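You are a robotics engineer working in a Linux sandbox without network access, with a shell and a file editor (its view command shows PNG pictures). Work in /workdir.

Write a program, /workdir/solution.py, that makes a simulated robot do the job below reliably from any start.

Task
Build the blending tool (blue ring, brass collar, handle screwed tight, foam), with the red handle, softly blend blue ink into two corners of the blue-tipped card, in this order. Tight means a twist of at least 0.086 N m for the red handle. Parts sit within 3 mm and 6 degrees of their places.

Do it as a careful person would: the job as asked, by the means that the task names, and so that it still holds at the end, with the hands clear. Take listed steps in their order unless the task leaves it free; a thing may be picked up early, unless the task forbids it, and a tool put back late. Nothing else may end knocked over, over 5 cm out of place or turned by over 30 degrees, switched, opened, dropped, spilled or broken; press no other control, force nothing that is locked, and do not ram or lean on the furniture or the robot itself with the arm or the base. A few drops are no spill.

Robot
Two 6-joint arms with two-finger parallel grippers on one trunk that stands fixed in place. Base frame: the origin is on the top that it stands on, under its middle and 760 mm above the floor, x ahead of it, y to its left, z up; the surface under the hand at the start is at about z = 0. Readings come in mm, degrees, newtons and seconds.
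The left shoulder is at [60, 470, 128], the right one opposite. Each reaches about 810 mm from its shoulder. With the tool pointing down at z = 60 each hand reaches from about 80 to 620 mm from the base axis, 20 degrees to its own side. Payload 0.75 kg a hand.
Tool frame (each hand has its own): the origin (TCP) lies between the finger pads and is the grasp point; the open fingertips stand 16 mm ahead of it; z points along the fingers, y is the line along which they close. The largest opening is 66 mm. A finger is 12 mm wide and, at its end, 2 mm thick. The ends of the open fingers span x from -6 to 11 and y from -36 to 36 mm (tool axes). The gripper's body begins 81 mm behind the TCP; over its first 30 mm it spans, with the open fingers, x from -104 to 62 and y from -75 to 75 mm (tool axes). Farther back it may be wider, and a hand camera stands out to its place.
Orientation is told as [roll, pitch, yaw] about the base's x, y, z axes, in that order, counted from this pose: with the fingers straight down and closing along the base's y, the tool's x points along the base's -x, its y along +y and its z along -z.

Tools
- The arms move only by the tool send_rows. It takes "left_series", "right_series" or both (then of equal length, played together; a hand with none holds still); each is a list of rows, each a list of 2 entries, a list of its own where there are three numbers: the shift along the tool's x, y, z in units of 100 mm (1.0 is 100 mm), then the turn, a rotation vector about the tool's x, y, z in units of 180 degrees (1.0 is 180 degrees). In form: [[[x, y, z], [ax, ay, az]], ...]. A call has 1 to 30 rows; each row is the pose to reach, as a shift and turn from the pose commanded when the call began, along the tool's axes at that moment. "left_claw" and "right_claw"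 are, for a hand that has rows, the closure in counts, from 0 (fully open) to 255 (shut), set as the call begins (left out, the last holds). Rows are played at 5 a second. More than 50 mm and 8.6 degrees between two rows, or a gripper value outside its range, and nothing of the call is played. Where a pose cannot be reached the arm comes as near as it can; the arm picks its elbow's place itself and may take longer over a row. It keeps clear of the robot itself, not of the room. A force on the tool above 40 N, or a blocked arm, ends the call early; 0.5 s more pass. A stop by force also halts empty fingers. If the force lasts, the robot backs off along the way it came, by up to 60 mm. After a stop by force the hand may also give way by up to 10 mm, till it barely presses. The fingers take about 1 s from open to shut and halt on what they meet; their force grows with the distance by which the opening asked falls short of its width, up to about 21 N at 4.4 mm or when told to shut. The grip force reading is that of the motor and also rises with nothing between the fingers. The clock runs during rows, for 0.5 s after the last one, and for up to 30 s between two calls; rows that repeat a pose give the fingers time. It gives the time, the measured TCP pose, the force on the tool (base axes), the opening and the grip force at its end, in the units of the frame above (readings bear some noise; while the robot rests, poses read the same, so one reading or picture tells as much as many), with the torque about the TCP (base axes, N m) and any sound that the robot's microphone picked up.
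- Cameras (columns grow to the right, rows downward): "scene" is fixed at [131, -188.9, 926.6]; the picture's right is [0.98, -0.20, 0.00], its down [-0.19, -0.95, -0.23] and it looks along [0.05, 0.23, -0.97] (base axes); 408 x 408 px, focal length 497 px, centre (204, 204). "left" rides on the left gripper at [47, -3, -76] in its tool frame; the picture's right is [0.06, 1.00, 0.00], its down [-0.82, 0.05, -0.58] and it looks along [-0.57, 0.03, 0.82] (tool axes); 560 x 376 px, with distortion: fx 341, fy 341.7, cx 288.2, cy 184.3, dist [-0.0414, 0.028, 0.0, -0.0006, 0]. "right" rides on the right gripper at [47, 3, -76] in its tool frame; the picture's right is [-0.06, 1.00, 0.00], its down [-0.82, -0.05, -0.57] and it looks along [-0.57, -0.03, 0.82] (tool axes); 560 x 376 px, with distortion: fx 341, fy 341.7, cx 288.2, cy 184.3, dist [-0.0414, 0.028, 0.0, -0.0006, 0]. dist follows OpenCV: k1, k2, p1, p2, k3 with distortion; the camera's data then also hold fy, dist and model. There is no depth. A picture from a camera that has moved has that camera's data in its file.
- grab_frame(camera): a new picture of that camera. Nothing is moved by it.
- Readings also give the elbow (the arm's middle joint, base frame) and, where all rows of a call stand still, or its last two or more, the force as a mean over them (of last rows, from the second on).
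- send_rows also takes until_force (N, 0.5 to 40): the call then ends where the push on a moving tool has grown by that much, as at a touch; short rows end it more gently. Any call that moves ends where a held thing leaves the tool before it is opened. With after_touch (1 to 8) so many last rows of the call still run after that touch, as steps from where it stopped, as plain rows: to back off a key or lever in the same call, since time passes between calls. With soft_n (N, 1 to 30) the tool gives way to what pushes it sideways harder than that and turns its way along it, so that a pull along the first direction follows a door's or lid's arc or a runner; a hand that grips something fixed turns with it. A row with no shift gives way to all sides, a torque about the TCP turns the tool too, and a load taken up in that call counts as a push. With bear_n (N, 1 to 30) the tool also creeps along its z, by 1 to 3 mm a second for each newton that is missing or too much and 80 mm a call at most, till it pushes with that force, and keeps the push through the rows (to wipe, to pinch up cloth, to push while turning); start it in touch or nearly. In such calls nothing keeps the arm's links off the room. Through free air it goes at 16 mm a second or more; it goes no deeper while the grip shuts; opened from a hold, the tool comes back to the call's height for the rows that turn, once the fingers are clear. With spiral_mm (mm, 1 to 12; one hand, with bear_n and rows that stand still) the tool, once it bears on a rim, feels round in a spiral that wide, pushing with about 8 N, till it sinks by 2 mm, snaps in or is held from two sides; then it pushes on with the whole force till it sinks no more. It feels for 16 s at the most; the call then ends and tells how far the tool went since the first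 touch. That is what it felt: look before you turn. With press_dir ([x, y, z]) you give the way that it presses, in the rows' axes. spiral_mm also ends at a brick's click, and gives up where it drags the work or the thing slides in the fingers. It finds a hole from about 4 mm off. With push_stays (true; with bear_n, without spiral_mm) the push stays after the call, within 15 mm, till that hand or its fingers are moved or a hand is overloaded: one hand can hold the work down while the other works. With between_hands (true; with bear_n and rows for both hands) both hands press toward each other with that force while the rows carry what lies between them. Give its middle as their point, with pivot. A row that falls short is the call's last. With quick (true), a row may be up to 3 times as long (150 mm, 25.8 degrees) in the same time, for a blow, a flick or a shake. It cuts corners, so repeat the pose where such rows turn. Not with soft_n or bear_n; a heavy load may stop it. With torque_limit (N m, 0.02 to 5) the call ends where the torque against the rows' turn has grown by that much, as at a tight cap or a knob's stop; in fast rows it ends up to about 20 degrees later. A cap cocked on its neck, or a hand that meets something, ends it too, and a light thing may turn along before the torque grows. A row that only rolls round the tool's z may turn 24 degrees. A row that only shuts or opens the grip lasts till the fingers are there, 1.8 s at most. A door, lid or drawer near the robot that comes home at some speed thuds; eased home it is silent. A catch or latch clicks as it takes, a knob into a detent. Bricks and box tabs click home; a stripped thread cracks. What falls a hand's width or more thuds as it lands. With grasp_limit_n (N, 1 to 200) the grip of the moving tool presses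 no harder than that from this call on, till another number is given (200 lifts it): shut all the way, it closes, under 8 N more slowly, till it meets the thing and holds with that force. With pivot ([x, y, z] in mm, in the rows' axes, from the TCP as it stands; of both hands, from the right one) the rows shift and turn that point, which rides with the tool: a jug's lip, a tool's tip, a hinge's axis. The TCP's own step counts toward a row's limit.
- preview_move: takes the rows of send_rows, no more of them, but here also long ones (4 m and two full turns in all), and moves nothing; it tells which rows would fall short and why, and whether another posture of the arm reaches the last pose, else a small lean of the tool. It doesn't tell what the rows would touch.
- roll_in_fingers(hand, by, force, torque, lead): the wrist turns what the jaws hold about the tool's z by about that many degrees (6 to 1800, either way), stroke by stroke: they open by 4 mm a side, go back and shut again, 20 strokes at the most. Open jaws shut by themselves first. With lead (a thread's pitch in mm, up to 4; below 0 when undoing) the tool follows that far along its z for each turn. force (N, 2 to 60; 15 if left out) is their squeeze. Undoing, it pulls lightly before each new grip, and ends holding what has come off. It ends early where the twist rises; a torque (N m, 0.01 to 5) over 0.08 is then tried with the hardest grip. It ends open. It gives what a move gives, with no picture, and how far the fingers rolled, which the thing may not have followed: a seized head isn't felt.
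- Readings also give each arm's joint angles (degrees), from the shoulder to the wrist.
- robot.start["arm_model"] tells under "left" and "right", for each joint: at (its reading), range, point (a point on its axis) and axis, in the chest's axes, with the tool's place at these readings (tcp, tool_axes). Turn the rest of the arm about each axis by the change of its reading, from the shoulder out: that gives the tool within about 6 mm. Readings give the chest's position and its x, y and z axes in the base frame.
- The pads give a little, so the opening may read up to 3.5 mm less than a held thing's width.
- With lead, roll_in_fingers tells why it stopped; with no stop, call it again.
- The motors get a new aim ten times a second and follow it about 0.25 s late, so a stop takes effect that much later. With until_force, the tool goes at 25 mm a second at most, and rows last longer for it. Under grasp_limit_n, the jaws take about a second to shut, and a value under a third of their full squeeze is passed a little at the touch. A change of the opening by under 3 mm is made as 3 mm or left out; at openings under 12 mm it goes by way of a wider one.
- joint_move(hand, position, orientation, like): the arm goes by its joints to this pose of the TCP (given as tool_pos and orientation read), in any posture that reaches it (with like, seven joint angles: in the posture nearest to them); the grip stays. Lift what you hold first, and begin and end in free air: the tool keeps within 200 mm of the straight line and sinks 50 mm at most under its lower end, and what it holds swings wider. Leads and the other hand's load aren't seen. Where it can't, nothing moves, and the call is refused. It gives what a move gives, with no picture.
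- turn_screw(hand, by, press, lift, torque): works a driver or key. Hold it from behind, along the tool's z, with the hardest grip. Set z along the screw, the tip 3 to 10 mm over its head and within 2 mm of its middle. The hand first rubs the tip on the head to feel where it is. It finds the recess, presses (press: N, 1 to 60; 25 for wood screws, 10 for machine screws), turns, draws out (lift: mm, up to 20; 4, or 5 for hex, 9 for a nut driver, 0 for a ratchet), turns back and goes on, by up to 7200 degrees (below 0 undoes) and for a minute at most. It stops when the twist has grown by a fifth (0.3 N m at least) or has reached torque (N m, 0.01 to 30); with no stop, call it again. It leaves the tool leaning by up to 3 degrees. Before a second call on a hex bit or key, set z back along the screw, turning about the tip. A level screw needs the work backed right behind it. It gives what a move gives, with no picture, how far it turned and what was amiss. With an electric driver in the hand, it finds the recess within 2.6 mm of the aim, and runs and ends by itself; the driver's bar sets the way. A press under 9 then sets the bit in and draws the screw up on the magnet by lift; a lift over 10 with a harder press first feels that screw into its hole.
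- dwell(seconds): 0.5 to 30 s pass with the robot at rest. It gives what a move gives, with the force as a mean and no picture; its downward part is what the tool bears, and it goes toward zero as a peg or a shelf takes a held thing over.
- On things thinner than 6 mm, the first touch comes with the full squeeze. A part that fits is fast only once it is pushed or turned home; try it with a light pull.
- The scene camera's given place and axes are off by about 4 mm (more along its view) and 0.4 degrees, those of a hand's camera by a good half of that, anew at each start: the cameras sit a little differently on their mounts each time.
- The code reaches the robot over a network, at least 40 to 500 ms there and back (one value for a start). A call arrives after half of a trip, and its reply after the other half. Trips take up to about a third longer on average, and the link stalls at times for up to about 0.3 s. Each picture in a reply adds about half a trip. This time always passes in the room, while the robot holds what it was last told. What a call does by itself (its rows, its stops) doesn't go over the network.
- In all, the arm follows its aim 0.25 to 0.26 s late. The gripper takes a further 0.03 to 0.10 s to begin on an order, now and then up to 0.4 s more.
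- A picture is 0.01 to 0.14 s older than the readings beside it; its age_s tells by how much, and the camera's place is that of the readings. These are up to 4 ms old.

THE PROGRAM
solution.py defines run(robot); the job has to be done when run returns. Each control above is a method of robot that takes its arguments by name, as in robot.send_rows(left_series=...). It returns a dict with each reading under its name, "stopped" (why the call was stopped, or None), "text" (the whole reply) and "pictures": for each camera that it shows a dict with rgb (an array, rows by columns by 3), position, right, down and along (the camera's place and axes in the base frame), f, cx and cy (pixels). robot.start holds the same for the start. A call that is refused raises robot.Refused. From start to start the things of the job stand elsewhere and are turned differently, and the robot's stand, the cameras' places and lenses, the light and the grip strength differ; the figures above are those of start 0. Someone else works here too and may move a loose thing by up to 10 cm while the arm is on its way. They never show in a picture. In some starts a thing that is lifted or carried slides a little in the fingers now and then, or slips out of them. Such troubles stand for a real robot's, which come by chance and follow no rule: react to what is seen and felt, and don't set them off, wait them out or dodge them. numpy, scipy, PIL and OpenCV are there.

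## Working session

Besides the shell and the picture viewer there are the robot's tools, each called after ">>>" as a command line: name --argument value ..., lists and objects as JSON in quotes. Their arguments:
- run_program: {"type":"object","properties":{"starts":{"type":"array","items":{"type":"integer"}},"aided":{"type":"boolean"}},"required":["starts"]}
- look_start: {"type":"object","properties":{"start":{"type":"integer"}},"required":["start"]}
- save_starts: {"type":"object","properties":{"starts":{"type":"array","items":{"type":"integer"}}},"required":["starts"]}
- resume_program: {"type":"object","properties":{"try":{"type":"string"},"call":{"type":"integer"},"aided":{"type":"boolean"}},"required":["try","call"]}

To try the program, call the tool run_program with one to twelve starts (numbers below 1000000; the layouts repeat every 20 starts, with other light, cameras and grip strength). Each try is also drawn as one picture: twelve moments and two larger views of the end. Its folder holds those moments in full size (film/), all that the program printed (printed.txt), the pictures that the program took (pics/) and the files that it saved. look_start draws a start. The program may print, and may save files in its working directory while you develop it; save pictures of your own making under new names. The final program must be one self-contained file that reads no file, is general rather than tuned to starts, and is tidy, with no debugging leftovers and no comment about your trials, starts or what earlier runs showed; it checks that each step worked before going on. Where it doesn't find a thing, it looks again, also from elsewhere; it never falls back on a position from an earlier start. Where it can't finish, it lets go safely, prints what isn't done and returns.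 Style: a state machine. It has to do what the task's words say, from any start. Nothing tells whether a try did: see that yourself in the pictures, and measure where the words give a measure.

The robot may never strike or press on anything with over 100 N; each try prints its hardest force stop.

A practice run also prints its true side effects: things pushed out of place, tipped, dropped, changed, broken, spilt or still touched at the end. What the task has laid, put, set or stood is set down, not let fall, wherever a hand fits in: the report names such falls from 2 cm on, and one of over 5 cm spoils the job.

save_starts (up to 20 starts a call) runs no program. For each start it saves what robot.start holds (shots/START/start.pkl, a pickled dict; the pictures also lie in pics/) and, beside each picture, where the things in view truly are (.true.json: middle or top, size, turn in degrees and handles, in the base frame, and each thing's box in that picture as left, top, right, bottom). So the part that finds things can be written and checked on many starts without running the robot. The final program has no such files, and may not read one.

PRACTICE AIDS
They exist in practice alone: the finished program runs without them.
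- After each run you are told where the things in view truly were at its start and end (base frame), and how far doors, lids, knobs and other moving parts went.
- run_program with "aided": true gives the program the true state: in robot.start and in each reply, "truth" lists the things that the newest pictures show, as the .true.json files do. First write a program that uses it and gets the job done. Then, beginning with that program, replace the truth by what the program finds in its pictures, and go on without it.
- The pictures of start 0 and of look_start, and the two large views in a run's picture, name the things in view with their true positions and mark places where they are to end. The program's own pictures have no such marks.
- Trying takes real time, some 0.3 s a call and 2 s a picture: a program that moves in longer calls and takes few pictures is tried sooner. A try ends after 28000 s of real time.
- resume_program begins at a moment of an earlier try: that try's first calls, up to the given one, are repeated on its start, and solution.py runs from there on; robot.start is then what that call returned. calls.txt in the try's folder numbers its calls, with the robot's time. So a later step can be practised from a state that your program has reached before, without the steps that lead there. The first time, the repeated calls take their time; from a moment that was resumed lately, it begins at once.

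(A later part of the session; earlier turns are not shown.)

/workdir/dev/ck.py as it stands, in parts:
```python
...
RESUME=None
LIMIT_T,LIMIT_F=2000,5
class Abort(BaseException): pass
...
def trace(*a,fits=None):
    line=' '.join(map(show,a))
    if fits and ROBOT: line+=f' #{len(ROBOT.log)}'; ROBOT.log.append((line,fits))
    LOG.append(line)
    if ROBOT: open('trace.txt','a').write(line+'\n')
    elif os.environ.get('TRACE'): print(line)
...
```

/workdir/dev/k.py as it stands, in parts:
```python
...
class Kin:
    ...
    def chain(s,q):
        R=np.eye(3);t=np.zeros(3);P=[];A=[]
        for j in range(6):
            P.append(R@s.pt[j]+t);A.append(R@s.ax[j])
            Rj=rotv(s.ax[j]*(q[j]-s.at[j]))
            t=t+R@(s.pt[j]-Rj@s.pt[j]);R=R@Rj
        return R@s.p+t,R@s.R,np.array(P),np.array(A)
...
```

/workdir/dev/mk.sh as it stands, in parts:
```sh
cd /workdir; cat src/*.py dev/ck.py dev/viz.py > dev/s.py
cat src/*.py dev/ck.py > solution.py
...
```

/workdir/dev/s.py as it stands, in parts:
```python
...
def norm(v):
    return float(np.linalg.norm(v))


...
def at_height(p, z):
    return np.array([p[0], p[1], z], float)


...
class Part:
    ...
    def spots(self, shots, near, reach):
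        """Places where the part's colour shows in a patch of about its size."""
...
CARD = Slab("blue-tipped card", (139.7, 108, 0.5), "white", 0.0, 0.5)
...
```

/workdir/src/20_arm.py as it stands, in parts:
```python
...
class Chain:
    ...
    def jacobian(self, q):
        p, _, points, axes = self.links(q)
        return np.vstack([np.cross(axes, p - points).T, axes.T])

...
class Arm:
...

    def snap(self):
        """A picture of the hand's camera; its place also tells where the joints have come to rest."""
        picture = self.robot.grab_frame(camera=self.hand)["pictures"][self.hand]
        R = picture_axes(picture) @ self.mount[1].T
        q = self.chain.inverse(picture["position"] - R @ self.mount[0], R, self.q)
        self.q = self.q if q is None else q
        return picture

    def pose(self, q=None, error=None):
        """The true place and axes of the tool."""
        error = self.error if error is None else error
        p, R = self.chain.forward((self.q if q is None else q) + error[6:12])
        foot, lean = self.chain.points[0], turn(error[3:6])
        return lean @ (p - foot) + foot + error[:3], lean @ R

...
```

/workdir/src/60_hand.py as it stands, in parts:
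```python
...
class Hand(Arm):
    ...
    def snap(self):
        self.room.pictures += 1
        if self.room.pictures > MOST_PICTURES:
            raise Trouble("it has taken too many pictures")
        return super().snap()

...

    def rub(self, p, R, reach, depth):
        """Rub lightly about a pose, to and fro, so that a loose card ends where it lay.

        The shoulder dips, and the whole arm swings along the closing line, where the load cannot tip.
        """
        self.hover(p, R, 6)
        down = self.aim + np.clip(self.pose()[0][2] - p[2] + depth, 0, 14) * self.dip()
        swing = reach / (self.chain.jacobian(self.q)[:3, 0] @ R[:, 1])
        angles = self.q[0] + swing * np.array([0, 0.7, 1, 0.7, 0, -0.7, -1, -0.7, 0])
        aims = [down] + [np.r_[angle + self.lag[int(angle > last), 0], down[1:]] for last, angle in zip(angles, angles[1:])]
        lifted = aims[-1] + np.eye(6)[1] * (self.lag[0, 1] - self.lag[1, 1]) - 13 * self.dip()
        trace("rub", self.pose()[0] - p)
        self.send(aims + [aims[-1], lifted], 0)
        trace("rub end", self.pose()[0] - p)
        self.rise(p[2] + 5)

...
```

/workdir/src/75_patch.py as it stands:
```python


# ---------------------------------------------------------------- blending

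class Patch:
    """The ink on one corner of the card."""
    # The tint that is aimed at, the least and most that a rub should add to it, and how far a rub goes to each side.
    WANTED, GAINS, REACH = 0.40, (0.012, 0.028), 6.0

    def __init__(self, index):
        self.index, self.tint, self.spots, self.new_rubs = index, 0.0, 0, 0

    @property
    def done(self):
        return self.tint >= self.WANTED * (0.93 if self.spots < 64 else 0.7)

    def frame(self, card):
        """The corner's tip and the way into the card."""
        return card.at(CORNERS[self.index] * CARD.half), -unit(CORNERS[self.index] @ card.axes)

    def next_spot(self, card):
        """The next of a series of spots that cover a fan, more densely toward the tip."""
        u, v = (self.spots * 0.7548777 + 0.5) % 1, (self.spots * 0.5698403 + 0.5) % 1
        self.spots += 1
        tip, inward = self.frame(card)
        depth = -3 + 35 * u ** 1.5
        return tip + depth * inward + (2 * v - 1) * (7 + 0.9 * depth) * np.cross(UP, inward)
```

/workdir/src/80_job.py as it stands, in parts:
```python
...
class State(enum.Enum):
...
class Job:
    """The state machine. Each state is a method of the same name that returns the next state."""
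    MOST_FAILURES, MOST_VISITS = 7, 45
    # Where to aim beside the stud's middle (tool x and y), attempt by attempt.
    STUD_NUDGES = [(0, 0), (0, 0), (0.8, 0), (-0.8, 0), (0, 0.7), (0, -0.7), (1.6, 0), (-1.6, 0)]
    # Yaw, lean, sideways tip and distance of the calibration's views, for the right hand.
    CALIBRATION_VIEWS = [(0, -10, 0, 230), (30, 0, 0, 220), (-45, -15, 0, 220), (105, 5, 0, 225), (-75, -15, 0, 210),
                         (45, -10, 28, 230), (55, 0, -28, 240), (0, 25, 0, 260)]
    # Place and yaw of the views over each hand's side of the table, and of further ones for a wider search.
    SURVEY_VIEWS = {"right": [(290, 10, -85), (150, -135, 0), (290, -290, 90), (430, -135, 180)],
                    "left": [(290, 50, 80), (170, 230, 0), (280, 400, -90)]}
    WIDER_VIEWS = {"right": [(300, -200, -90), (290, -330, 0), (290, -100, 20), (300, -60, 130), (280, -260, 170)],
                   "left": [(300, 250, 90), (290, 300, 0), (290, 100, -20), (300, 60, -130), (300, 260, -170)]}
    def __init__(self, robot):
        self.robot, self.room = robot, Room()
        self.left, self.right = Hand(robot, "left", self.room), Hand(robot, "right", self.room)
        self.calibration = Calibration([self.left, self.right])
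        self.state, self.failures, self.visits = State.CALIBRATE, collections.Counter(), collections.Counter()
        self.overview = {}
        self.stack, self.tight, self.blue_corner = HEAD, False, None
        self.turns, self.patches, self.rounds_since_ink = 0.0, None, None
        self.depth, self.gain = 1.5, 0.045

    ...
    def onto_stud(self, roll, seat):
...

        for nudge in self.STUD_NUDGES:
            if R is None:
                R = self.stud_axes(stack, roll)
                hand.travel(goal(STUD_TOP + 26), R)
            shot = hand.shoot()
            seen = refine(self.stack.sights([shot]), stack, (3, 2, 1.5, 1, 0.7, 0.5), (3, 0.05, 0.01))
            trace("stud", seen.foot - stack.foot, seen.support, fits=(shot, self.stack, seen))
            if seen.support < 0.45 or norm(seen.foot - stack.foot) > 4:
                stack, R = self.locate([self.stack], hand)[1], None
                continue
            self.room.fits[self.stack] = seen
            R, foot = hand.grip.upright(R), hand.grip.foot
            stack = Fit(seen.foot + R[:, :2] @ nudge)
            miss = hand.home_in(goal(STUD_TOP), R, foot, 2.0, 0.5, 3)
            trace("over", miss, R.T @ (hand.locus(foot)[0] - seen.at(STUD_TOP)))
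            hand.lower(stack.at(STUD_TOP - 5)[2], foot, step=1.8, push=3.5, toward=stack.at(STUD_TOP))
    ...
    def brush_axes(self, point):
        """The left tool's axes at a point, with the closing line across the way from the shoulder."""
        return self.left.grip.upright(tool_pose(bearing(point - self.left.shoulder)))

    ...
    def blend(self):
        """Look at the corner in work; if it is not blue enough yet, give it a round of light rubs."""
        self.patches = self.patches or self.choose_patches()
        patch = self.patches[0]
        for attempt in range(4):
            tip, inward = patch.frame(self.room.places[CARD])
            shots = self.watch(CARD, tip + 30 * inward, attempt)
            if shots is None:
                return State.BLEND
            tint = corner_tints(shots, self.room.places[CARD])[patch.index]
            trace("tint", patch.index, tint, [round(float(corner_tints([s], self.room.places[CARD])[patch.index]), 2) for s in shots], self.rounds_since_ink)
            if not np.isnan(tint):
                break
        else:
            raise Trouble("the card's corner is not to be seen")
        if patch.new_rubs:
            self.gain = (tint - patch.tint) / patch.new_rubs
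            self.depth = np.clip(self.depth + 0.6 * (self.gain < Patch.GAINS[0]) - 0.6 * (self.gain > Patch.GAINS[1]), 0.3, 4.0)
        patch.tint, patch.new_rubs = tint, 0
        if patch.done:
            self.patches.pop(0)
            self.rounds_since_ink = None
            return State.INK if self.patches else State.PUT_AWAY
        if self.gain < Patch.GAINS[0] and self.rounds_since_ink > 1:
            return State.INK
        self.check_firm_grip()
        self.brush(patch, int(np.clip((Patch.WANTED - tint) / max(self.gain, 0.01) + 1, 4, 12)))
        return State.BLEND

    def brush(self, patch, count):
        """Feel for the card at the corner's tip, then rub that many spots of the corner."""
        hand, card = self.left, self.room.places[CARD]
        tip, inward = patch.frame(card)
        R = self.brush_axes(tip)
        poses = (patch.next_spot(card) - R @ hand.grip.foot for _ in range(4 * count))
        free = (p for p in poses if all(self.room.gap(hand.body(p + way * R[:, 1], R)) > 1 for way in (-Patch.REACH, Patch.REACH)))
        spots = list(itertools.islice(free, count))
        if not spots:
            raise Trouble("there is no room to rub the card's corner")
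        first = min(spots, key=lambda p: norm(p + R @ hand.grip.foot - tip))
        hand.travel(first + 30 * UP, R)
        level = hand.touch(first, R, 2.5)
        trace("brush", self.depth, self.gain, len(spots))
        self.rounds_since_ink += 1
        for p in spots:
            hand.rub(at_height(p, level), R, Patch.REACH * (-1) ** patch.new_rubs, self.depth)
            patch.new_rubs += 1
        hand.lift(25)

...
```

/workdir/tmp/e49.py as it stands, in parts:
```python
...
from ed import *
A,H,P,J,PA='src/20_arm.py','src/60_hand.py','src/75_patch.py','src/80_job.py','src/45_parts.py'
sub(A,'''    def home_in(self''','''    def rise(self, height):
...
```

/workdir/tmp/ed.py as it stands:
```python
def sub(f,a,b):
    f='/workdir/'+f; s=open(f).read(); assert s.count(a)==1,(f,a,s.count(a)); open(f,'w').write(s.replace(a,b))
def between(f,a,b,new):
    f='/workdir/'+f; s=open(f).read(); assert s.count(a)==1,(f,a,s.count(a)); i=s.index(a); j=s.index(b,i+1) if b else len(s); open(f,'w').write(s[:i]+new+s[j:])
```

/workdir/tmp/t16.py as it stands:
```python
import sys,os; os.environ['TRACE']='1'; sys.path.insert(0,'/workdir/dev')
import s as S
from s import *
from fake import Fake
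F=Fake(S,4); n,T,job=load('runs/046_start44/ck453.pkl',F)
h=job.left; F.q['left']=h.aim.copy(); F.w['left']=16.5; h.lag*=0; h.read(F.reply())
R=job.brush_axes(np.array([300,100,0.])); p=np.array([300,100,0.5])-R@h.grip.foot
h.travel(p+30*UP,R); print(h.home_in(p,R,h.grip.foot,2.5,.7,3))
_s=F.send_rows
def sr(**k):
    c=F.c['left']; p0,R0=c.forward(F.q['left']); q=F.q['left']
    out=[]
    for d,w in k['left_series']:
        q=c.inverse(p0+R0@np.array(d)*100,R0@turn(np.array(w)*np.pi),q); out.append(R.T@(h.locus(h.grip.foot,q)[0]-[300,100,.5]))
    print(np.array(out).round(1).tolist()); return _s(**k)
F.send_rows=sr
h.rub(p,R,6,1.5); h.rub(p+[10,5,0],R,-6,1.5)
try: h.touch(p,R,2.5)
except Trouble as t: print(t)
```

View /workdir/tmp/v.png

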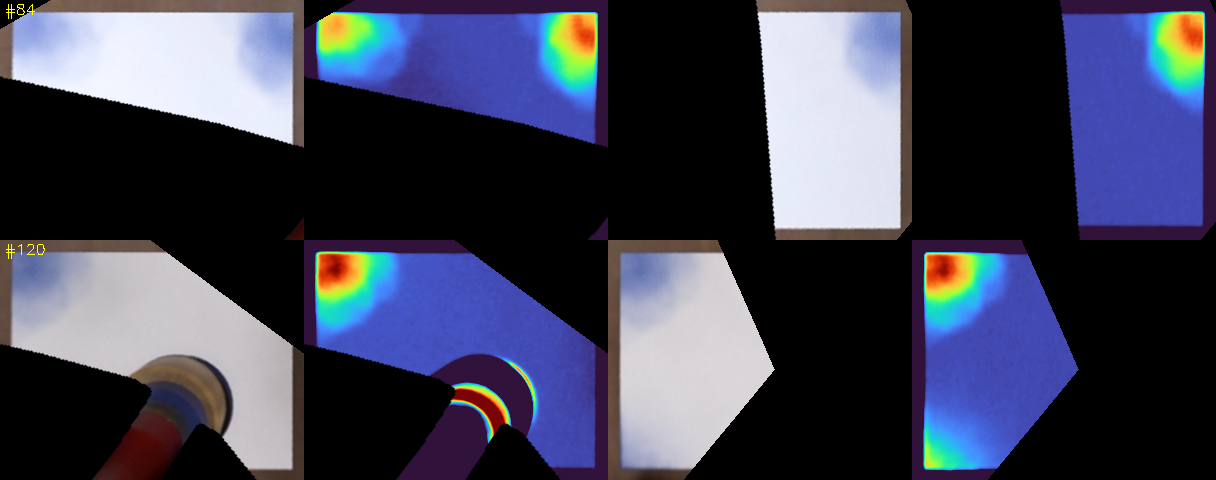

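```bash
cd /workdir && cat > tmp/e51.py <<'EOF'
import sys; sys.path.insert(0,'/workdir/tmp')
from ed import *
A,H,P,J='src/20_arm.py','src/60_hand.py','src/75_patch.py','src/80_job.py'
between(A,'    def snap(self','    def pose(self','')
sub(H,'''        return super().snap()''','''        return self.robot.grab_frame(camera=self.hand)["pictures"][self.hand]''')
sub(H,'''    def rub(self, p, R, reach, depth):
        """Rub lightly about a pose, to and fro, so that a loose card ends where it lay.
''','''    def rub(self, p, R, reach, depth, onward):
        """Rub lightly about a pose, to and fro, and leave `onward` mm beside it.
''')
sub(H,'''        swing = reach / (self.chain.jacobian(self.q)[:3, 0] @ R[:, 1])
        angles = self.q[0] + swing * np.array([0, 0.7, 1, 0.7, 0, -0.7, -1, -0.7, 0])
''','''        course = reach * np.array([0, 0.7, 1, 0.7, 0, -0.7, -1, -0.7, 0]) + np.linspace(0, onward, 9)
        angles = self.q[0] + course / (self.chain.jacobian(self.q)[:3, 0] @ R[:, 1])
''')
sub(J,'self.depth, self.gain = 1.5, 0.045','self.depth, self.gain, self.card_home = 1.5, 0.04, None')
sub(J,'''        self.rounds_since_ink = 0
''','''        self.rounds_since_ink, self.gain = 0, max(self.gain, 0.03)
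''')
sub(J,'''            if shots is None:
                return State.BLEND
''','''            if shots is None:
                self.card_home = None
                return State.BLEND
''')
sub(J,'''        """Feel for the card at the corner's tip, then rub that many spots of the corner."""
        hand, card = self.left, self.room.places[CARD]
        tip, inward = patch.frame(card)
        R = self.brush_axes(tip)
''','''        """Feel for the card at the corner's tip, then rub that many spots, the less the farther they lie from the tip.

        The loose card follows the foam a little, so each rub ends a step toward where the card lay at first.
        """
        hand, card = self.left, self.room.places[CARD]
        tip = patch.frame(card)[0]
        R = self.brush_axes(tip)
        self.card_home = card.centre if self.card_home is None else self.card_home
        onward = np.clip((self.card_home - card.centre) @ R[:, 1] / 8, -3.0, 3.0)
''')
sub(J,'''        first = min(spots, key=lambda p: norm(p + R @ hand.grip.foot - tip))
''','''        distances = [norm(p + R @ hand.grip.foot - tip) for p in spots]
        first = spots[np.argmin(distances)]
''')
sub(J,'''        for p in spots:
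            hand.rub(at_height(p, level), R, Patch.REACH * (-1) ** patch.new_rubs, self.depth)
''','''        for p, distance in zip(spots, distances):
            hand.rub(at_height(p, level), R, Patch.REACH * (1 - distance / 80) * (-1) ** patch.new_rubs, self.depth, onward)
''')
sub(J,'trace("brush", self.depth, self.gain, len(spots))','trace("brush", self.depth, self.gain, len(spots), onward)')
sub(P,'0.40, (0.012, 0.028), 6.0','0.39, (0.011, 0.028), 6.5')
sub(J,'(0, 0), (0, 0), (0.8, 0), (-0.8, 0), (0, 0.7), (0, -0.7), (1.6, 0), (-1.6, 0)','(0, 0), (0, 0), (-0.8, 0), (0.8, 0), (0, 0.7), (0, -0.7), (-1.6, 0), (1.6, 0)')
sub(J,'if seen.support < 0.45 or norm(seen.foot - stack.foot) > 4:','if seen.support < 0.55 or norm(seen.foot - stack.foot) > 4:')
sub('dev/ck.py','LIMIT_T,LIMIT_F=2000,5','LIMIT_T,LIMIT_F=2300,5')
sub('tmp/t16.py','h.rub(p,R,6,1.5); h.rub(p+[10,5,0],R,-6,1.5)','h.rub(p,R,6,1.5,2); h.rub(p+[10,5,0],R,-6,1.5,-3)')
EOF
python tmp/e51.py && sh dev/mk.sh && python tmp/t16.py 2>&1 | cut -c1-220 | sed -n '5p;9p'
```

```text
[[0.6, -0.0, 1.9], [0.6, 4.5, 1.9], [0.7, 6.5, 1.9], [0.6, 5.0, 1.9], [0.6, 1.0, 1.9], [0.6, -2.9, 1.9], [0.7, -4.5, 2.0], [0.6, -2.4, 1.9], [0.6, 2.0, 1.9], [0.6, 2.0, 1.9], [-3.0, 2.0, -11.1]]
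[[-0.6, 11.1, 1.9], [-0.7, 6.5, 2.0], [-0.7, 4.4, 2.0], [-0.7, 5.8, 2.0], [-0.6, 9.6, 1.9], [-0.6, 13.5, 1.9], [-0.5, 14.9, 1.9], [-0.6, 12.7, 1.9], [-0.7, 8.1, 1.9], [-0.7, 8.1, 1.9], [-4.3, 8.2, -11.1]]
```

>>> run_program --starts '[61,68]' --aided true

```text
start 61: the program ran to its end; ended at 1676 s after 773 calls; force stops 0; side effects: none; picture: runs/051_start61/film.png
truly, at the start (base frame, mm): wooden head middle [310.0, -150.0, 22.0], turned 12.0 degrees; blue ring middle [353.0, -251.0, 4.0], turned 106.0 degrees; brass collar middle [174.0, -262.0, 4.0], turned -48.0 degrees; fresh foam disc middle [278.0, -224.0, 12.0], turned -90.0 degrees; red handle middle [259.0, -299.0, 16.0], turned -132.0 degrees; white card with a blue corner middle [289.0, 77.0, 1.0], its own corners [[220.0, 131.0, 0.0], [219.0, 23.0, 0.0], [359.0, 22.0, 0.0], [359.0, 130.0, 0.0]], 100% lying open; white gift tag blank middle [435.0, 430.0, 1.0], its own corners [[396.0, 461.0, 0.0], [390.0, 408.0, 0.0], [475.0, 399.0, 0.0], [480.0, 452.0, 0.0]], 100% lying open; kraft gift tag blank middle [432.0, 520.0, 1.0], its own corners [[387.0, 543.0, 0.0], [392.0, 489.0, 0.0], [477.0, 497.0, 0.0], [472.0, 550.0, 0.0]], 100% lying open; scrap card with trial dabs middle [458.0, 630.0, 1.0], its own corners [[381.0, 674.0, 0.0], [396.0, 567.0, 0.0], [535.0, 586.0, 0.0], [520.0, 693.0, 0.0]], 100% lying open; spare blending tool middle [585.0, 400.0, 36.0], turned -90.0 degrees; red ink pad lid middle [500.0, 305.0, 12.0], turned -79.0 degrees; red ink pad middle [500.0, 305.0, 8.0], turned -79.0 degrees; heat tool switch middle [355.0, -486.0, 55.0], turned to -12.0 degrees (shut -12.0, open 12.0); rubber roller middle [334.0, -370.0, 16.0], turned to 1.8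 degrees (shut 0.0, open 360.0); blending tool for red ink middle [595.0, 310.0, 42.0], turned -90.0 degrees; craft heat tool middle [296.0, -485.0, 25.0], turned -90.0 degrees
truly, at the end (base frame, mm): wooden head middle [216.0, -40.0, 28.0], turned 34.0 degrees; blue ring middle [215.0, -41.0, 29.0], turned 115.0 degrees; brass collar middle [215.0, -40.0, 37.0], turned -160.0 degrees; fresh foam disc middle [215.0, -40.0, 3.0], turned -66.0 degrees; red handle middle [216.0, -40.0, 69.0], turned 0.0 degrees; white card with a blue corner middle [293.0, 79.0, 1.0], its own corners [[220.0, 129.0, 0.0], [226.0, 21.0, 0.0], [365.0, 29.0, 0.0], [360.0, 137.0, 0.0]], 100% lying open; heat tool switch middle [355.0, -486.0, 55.0], turned to -12.0 degrees (shut -12.0, open 12.0); craft heat tool middle [296.0, -485.0, 25.0], turned -90.0 degrees; embosser lever middle [267.0, -690.0, 115.0], turned to -0.0 degrees (shut 0.0, open 33.0); rubber roller middle [334.0, -370.0, 16.0], turned to 1.8 degrees (shut 0.0, open 360.0); ink roller middle [267.0, -370.0, 7.0], turned -90.0 degrees; embosser die middle [310.0, -690.0, 23.0], slid to -0.0 (shut 0.0, open 8.0); seal embosser middle [287.0, -690.0, 43.0], turned -90.0 degrees; flower stamp middle [505.0, -370.0, 12.0], turned -80.0 degrees; craft heat tool cord middle [521.0, -547.0, 8.0]; blending parts board middle [252.0, -250.0, 9.0], turned 90.0 degrees
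truly, parts that move: heat tool switch turns from -12 (shut) to 12 (open) degrees: -12 at the start, -12 to -12 on the way, -12 at the end; rubber roller turns from 0 (shut) to 360 (open) degrees: 1.8 at the start, 1.8 to 1.8 on the way, 1.8 at the end; embosser lever turns from 0 (shut) to 33 (open) degrees: -0 at the start, -0 to -0 on the way, -0 at the end; embosser die slides from 0 (shut) to 8 (open) mm: -0 at the start, -0 to -0 on the way, -0 at the end; tool stand turntable turns from 0 (shut) to 360 (open) degrees: -0 at the start, -0 to -0 on the way, -0 at the end
Trouble with screwing the handle on: the red handle is no longer where it was
The job is done.

start 68: the program ran to its end; ended at 1255 s after 697 calls; force stops 0; side effects: none; picture: runs/051_start68/film.png
truly, at the start (base frame, mm): wooden head middle [311.0, -57.0, 22.0], turned -36.0 degrees; blue ring middle [195.0, -124.0, 13.0], turned 34.0 degrees; brass collar middle [344.0, -134.0, 4.0], turned 50.0 degrees; fresh foam disc middle [274.0, -133.0, 12.0], turned -84.0 degrees; red handle middle [135.0, -24.0, 9.0], turned 91.0 degrees; white card with a blue corner middle [289.0, 177.0, 1.0], its own corners [[220.0, 231.0, 0.0], [219.0, 123.0, 0.0], [359.0, 122.0, 0.0], [359.0, 230.0, 0.0]], 100% lying open; heat tool switch middle [355.0, -386.0, 55.0], turned to -12.0 degrees (shut -12.0, open 12.0); blue foam pad middle [342.0, 99.0, 19.0], turned -84.0 degrees; blending tool for blue ink middle [303.0, 94.0, 13.0], turned -84.0 degrees; craft heat tool middle [296.0, -385.0, 25.0], turned -90.0 degrees; rubber roller middle [335.0, -270.0, 16.0], turned to 1.8 degrees (shut 0.0, open 360.0); black ink pad lid middle [504.0, 35.0, 12.0], turned -106.0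 degrees; black ink pad middle [504.0, 35.0, 8.0], turned -106.0 degrees; ink roller middle [267.0, -270.0, 7.0], turned -90.0 degrees; teal ink pad lid middle [500.0, 160.0, 12.0], turned -87.0 degrees; teal ink pad middle [500.0, 160.0, 8.0], turned -87.0 degrees
truly, at the end (base frame, mm): wooden head middle [285.0, -18.0, 28.0], turned -170.0 degrees; blue ring middle [285.0, -19.0, 29.0], turned -95.0 degrees; brass collar middle [285.0, -19.0, 37.0], turned -77.0 degrees; fresh foam disc middle [285.0, -19.0, 3.0], turned -74.0 degrees; red handle middle [285.0, -18.0, 69.0], turned -95.0 degrees; white card with a blue corner middle [283.0, 174.0, 1.0], its own corners [[215.0, 229.0, 0.0], [212.0, 121.0, 0.0], [352.0, 119.0, 0.0], [354.0, 227.0, 0.0]], 100% lying open; embosser lever middle [267.0, -590.0, 115.0], turned to -0.0 degrees (shut 0.0, open 33.0); heat tool switch middle [355.0, -386.0, 55.0], turned to -12.0 degrees (shut -12.0, open 12.0); craft heat tool middle [296.0, -385.0, 25.0], turned -90.0 degrees; embosser die middle [310.0, -590.0, 23.0], slid to -0.0 (shut 0.0, open 8.0); blank white card middle [275.0, 525.0, 1.0], its own corners [[203.0, 575.0, 0.0], [208.0, 467.0, 0.0], [348.0, 475.0, 0.0], [342.0, 583.0, 0.0]], 100% lying open; seal embosser middle [287.0, -590.0, 43.0], turned -90.0 degrees; blue ink pad lid middle [298.0, 388.0, 7.0], turned -44.0 degrees; white gift tag blank middle [435.0, 530.0, 1.0], its own corners [[396.0, 561.0, 0.0], [390.0, 508.0, 0.0], [475.0, 499.0, 0.0], [480.0, 552.0, 0.0]], 100% lying open; blue ink pad middle [228.0, 317.0, 8.0], turned -39.0 degrees; kraft gift tag blank middle [432.0, 620.0, 1.0], its own corners [[387.0, 643.0, 0.0], [392.0, 589.0, 0.0], [477.0, 597.0, 0.0], [472.0, 650.0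, 0.0]], 100% lying open
truly, parts that move: heat tool switch turns from -12 (shut) to 12 (open) degrees: -12 at the start, -12 to -12 on the way, -12 at the end; rubber roller turns from 0 (shut) to 360 (open) degrees: 1.8 at the start, 1.8 to 1.8 on the way, 1.8 at the end; embosser die slides from 0 (shut) to 8 (open) mm: -0 at the start, -0 to -0 on the way, -0 at the end; mister trigger turns from 0 (shut) to 22 (open) degrees: -0 at the start, -0 to -0 on the way, -0 at the end; embosser lever turns from 0 (shut) to 33 (open) degrees: -0 at the start, -0 to -0 on the way, -0 at the end
The job is done.
```

```bash
cd /workdir && ls runs | tail -5 && wc -l src/*.py && grep -v '^grip\|^rub\|^homing\|^examine' runs/051_start61/trace.txt | sed -E 's/ring\[.*ndle/ndle/' | cut -c1-150
```

```text
049_start56
050_start51
050_start56
051_start61
051_start68
   134 src/10_geom.py
   282 src/20_arm.py
    25 src/25_body.py
   221 src/30_calib.py
   246 src/40_fit.py
   118 src/45_parts.py
   164 src/50_room.py
   318 src/60_hand.py
    51 src/70_grasp.py
    27 src/75_patch.py
   605 src/80_job.py
  2191 total
== CALIBRATE call 0 t0 p0 head[310,-150,22]t0y12 ndle[259,-299,16]t83y-132 disc[278,-224,12]t180y-90
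right [1 1 1 1 1 1 1 1 1 1 1 1] [ 0.01 -0.16 -0.12  3.01 -2.22  2.61]
left [1 1 1 1 1 1 1 1 1 1 1] [ 0.04  0.04  0.66 -1.01 -0.85 -2.33]
== SURVEY call 53 t133 p23 head[310,-150,22]t0y12 ndle[259,-299,16]t83y-132 disc[278,-224,12]t180y-90
{'wooden head': ([ 315.87, -145.13,   -0.  ]), 'blue ring': ([ 360.25, -245.79,    0.  ]), 'brass collar': ([ 180.4 , -259.27,   -0.  ]), 'red handle'
== INSPECT call 53 t133 p23 head[310,-150,22]t0y12 ndle[259,-299,16]t83y-132 disc[278,-224,12]t180y-90
== RING call 58 t154 p25 head[310,-150,22]t0y12 ndle[259,-299,16]t83y-132 disc[278,-224,12]t180y-90
grasp blue ring right (([ 361.5 , -243.27,   17.5 ]), ([ 0.,  0., -1.]), 39.0)
last look blue ring [0.14 0.21 0.01] 0.93 #2
at 0.16 [0.01 0.17 0.7 ]
width 23.60
stud [-0.03  0.37 -0.  ] 0.88 #4
over 0.45 [-0.29 -0.38 -2.42]
height 43.60 [-0.01 -0.44  0.  ]
stud [-0.   -0.08 -0.  ] 0.86 #6
over 0.31 [0.45 0.15 0.85]
height 38.13 [ 0.14  0.16 -0.  ]
seat [ 0.26  1.54 -0.25]
== INSPECT call 103 t228 p30 head[311,-149,22]t0y12 ndle[259,-299,16]t83y-132 disc[278,-224,12]t180y-90
== COLLAR call 108 t237 p32 head[311,-149,22]t0y12 ndle[259,-299,16]t83y-132 disc[278,-224,12]t180y-90
grasp brass collar right (([ 177.56, -258.49,   17.5 ]), ([ 0.,  0., -1.]), 33.0)
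last look brass collar [-0.27 -0.29  0.01] 0.80 #9
at 0.51 [-0.64 -0.56 -0.81]
width 17.70
stud [ 0.17  0.2  -0.  ] 0.82 #11
over 0.28 [-0.26 -0.14 -0.05]
height 37.39 [ 1.09 -0.05 -0.  ]
seat [ 1.43  2.08 -0.41]
== INSPECT call 145 t305 p36 head[311,-148,22]t0y12 ndle[259,-299,16]t83y-132 disc[278,-224,12]t180y-90
== STAND call 150 t314 p38 head[311,-148,22]t0y12 ndle[259,-299,16]t83y-132 disc[278,-224,12]t180y-90
grasp red handle right (([ 259.56, -272.24,   24.86]), ([ 0.11, -0.49, -0.87]), 34)
last look red handle [ 1.56 -1.7   0.  ] 0.69 #14
at 0.29 [0.34 0.04 0.53]
width 17.10
put red handle -1.43 [ 375.77 -277.44   51.83] [ 0.66 -0.4  -0.64] tilt 0.00
sunk True [ 0.35 -0.23 -0.58]
grasp red handle right (([ 379.29, -277.13,   19.  ]), ([ 0.,  0., -1.]), 34)
last look red handle [-0.01  0.15 -0.  ] 0.91 #17
at 0.41 [-0.74 -0.31 -1.36]
width 15.80
stud [-0.41 -0.06 -0.  ] 0.73 #19
over 0.36 [-0.04  0.11 -1.19]
height 38.11 [-0.53  1.17 -0.02]
== SCREW call 201 t418 p46 head[311,-149,22]t1y13 ndle[311,-149,66]t1y-10 disc[278,-224,12]t180y-90
turned 0.89 [ 317.55 -143.51   37.11] 15.80
last look red handle [ 8.79  3.51 -0.  ] 0.67 #20
!! Trouble with screwing the handle on: the red handle is no longer where it was
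== INSPECT call 213 t442 p47 head[320,-145,22]t0y19 ndle[320,-145,66]t0y46 disc[278,-224,12]t180y-90
== SCREW call 218 t451 p49 head[320,-145,22]t0y19 ndle[320,-145,66]t0y46 disc[278,-224,12]t180y-90
grasp tool right (([ 325.64, -139.56,   54.  ]), ([ 0.,  0., -1.]), 34)
last look tool [0.22 0.39 0.02] 0.67 #22
at 0.63 [-0.6  -0.33 -0.34]
width 16.10
turned 1.45 [ 326.33 -136.59   -0.52] 16.10
last look red handle [ 0.14  0.13 -0.  ] 0.69 #23
at 0.21 [-0.2   0.09 -0.28]
width 16.10
turned 2.34 [ 326.82 -135.27   36.34] 16.10
last look red handle [ 0.69 -0.38  0.  ] 0.68 #24
at 0.55 [-0.49 -0.25 -0.  ]
width 16.10
turned 3.22 [ 326.83 -134.35   35.16] 16.10
last look red handle [ 0.01  0.1  -0.  ] 0.66 #25
at 0.60 [-0.54  0.26  0.02]
width 16.40
turned 3.95 [ 327.38 -133.17   34.94] 16.40
== TIGHTEN call 273 t559 p53 head[322,-138,22]t0y-11 ndle[322,-138,63]t0y27 disc[278,-224,12]t180y-90
grasp tool right (([ 327.62, -132.95,   53.99]), ([ 0.,  0., -1.]), 34)
last look tool [ 0.13 -0.18  0.  ] 0.76 #27
at 0.65 [ 0.34 -0.58 -0.41]
width 16.10
stayed 0.33
[-0.02 -0.01  0.05 -0.    0.08 -0.05  0.1   0.08 -0.03 -0.02  0.06 -0.    0.01  0.05 -0.02]
head seen [2.16 0.18 0.68] [ 1.   -0.02 -0.  ] 0.74 #29
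head held [ 0.15 -0.55  2.23] 29.40
[0.07 0.05 0.06 0.02 0.03 0.1  0.16 0.07 0.19 0.05 0.2  0.14 0.13 0.19 0.21]
twist 0.15 16.10 29.40
put tool -0.02 [ 380.51 -219.96   53.57] [ 0.01 -0.01 -1.  ] tilt 0.00
sunk True [ 1.56  0.04 -0.36]
== INSPECT call 353 t692 p61 head[375,-225,22]t0y1 ndle[375,-225,63]t0y-34 disc[278,-224,12]t180y-90
== FOAM call 358 t701 p63 head[375,-225,22]t0y1 ndle[375,-225,63]t0y-34 disc[278,-224,12]t180y-90
grasp tool right (([ 382.41, -219.56,   53.99]), ([ 0.,  0., -1.]), 34)
last look tool [-0.03  0.17 -0.  ] 0.74 #33
at 0.66 [-0.75  0.1  -0.91]
width 16.10
foam seen [ 0.07 -0.3   0.  ] 0.75 #35
over foam 0.51 [0.82 0.15 2.23]
foam touch True [-0.09  0.39  0.5 ]
put tool with the foam -0.01 [221.19 -39.66  57.69] [-0.01 -0.01 -1.  ] tilt 0.00
sunk True [0.24 0.7  0.02]
== INSPECT call 392 t770 p67 head[216,-43,28]t0y30 ndle[216,-43,69]t0y-5 disc[216,-43,3]t180y-71
== HAND_OVER call 397 t779 p69 head[216,-43,28]t0y30 ndle[216,-43,69]t0y-5 disc[216,-43,3]t180y-71
grasp tool with the foam left (([221.08, -40.45,  59.6 ]), ([ 0.,  0., -1.]), 34)
last look tool with the foam [-0.57 -0.62 -0.01] 0.70 #37
at 1.36 [-0.56  1.24  0.04]
width 16.40
== INK call 407 t806 p71 head[216,-43,44]t1y30 ndle[216,-43,85]t1y-5 disc[215,-42,19]t179y-71
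watch open ink pad [197.54 295.27   5.  ] 92.44 0.99 #41
touch [ 1.87 -0.36 -0.76]
touch [ 0.36  1.58 -1.1 ]
touch [ 0.18  0.13 -0.97]
== BLEND call 440 t868 p73 head[198,291,86]t2y38 ndle[197,293,128]t2y3 disc[198,291,62]t178y-63
corners [(-0.0, ([222.93,  25.92,   0.5 ])), (-0.0, ([361.72, 135.08,   0.5 ])), (-0.0, ([222.03, 133.91,   0.5 ]))]
watch blue-tipped card [291.73  80.27   0.5 ] 180.28 1.00 #44
tint 0 -0.00 [-0.0, -0.0] 0
touch [-0.52  1.34  0.02]
brush 1.50 0.04 10 0.00
== BLEND call 475 t957 p75 head[218,27,60]t0y20 ndle[218,26,101]t0y-15 disc[218,27,35]t180y-81
watch blue-tipped card [304.7  87.9   0.5] 184.77 1.00 #47
tint 0 0.06 [0.05, 0.06] 1
touch [-1.25 -0.65  0.39]
brush 2.10 0.01 12 -1.86
== BLEND call 512 t1052 p77 head[239,24,58]t0y22 ndle[239,24,99]t0y-13 disc[238,24,33]t180y-79
watch blue-tipped card [299.87  84.97   0.5 ] 184.21 1.00 #50
tint 0 0.23 [0.22, 0.23] 2
touch [0.37 0.29 0.01]
brush 2.10 0.01 11 -1.16
== BLEND call 548 t1144 p79 head[234,40,61]t0y22 ndle[234,40,102]t0y-12 disc[233,40,36]t180y-79
watch blue-tipped card [296.85  83.74   0.5 ] 183.37 1.00 #53
tint 0 0.33 [0.32, 0.33] 3
== INK call 552 t1153 p81 head[325,105,102]t1y30 ndle[326,105,144]t1y-4 disc[324,106,77]t179y-70
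watch open ink pad [197.94 294.64   5.  ] 91.61 0.98 #56
touch [ 0.67 -1.66  0.81]
touch [ 1.45 -0.44  0.21]
touch [ 0.97 -1.86  0.12]
== BLEND call 582 t1210 p83 head[200,288,87]t2y40 ndle[199,289,128]t2y5 disc[200,287,62]t178y-61
watch blue-tipped card [297.19  83.77   0.5 ] 183.37 1.00 #59
tint 0 0.34 [0.32, 0.34] 0
touch [ 1.24 -0.03 -1.23]
brush 2.70 0.03 4 -0.79
== BLEND call 604 t1263 p85 head[254,19,56]t0y23 ndle[254,19,97]t0y-12 disc[253,19,31]t180y-78
watch blue-tipped card [298.61  84.68   0.5 ] 184.04 1.00 #62
tint 0 0.42 [0.42, 0.4] 1
== INK call 608 t1273 p87 head[321,106,103]t1y31 ndle[321,105,145]t1y-3 disc[320,106,79]t179y-69
watch open ink pad [198.22 294.47   5.  ] 91.57 0.99 #65
touch [ 0.36 -0.14 -0.21]
touch [ 1.45 -1.61 -0.32]
touch [ 0.24  1.6  -0.23]
== BLEND call 640 t1333 p89 head[201,290,84]t3y40 ndle[200,292,126]t3y6 disc[201,290,59]t177y-61
watch blue-tipped card [298.56  84.29   0.5 ] 183.69 1.00 #68
tint 2 0.00 [0.0, 0.0] 0
touch [-1.7   0.55 -0.27]
brush 2.70 0.03 12 -0.97
== BLEND call 680 t1432 p91 head[359,108,60]t0y45 ndle[359,108,102]t0y11 disc[358,108,36]t180y-55
watch blue-tipped card [294.67  81.45   0.5 ] 183.48 1.00 #71
tint 2 0.12 [0.12, 0.11] 1
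touch [0.22 0.37 0.21]
brush 3.30 0.01 12 -0.37
== BLEND call 717 t1526 p93 head[347,110,57]t0y46 ndle[347,109,99]t0y11 disc[346,110,33]t180y-55
watch blue-tipped card [295.34  82.07   0.5 ] 183.54 1.00 #74
tint 2 0.26 [0.26, 0.25] 2
touch [-0.14  0.17  0.54]
brush 3.30 0.01 12 -0.49
== BLEND call 753 t1620 p95 head[338,117,61]t0y47 ndle[338,117,103]t0y13 disc[337,117,37]t180y-54
watch blue-tipped card [295.47  82.59   0.5 ] 183.60 1.00 #77
tint 2 0.46 [0.46, 0.41] 3
== PUT_AWAY call 757 t1629 p97 head[371,202,102]t2y64 ndle[372,202,143]t2y30 disc[370,202,77]t178y-37
put tool with the foam -0.03 [220.61 -40.71  57.63] [ 0.01 -0.01 -1.  ] tilt 0.00
sunk True [-0.16  1.5   0.35]
== INSPECT call 766 t1652 p97 head[216,-40,28]t0y34 ndle[216,-40,69]t0y0 disc[215,-40,3]t180y-66
!! The job is done.
== end call 773
```

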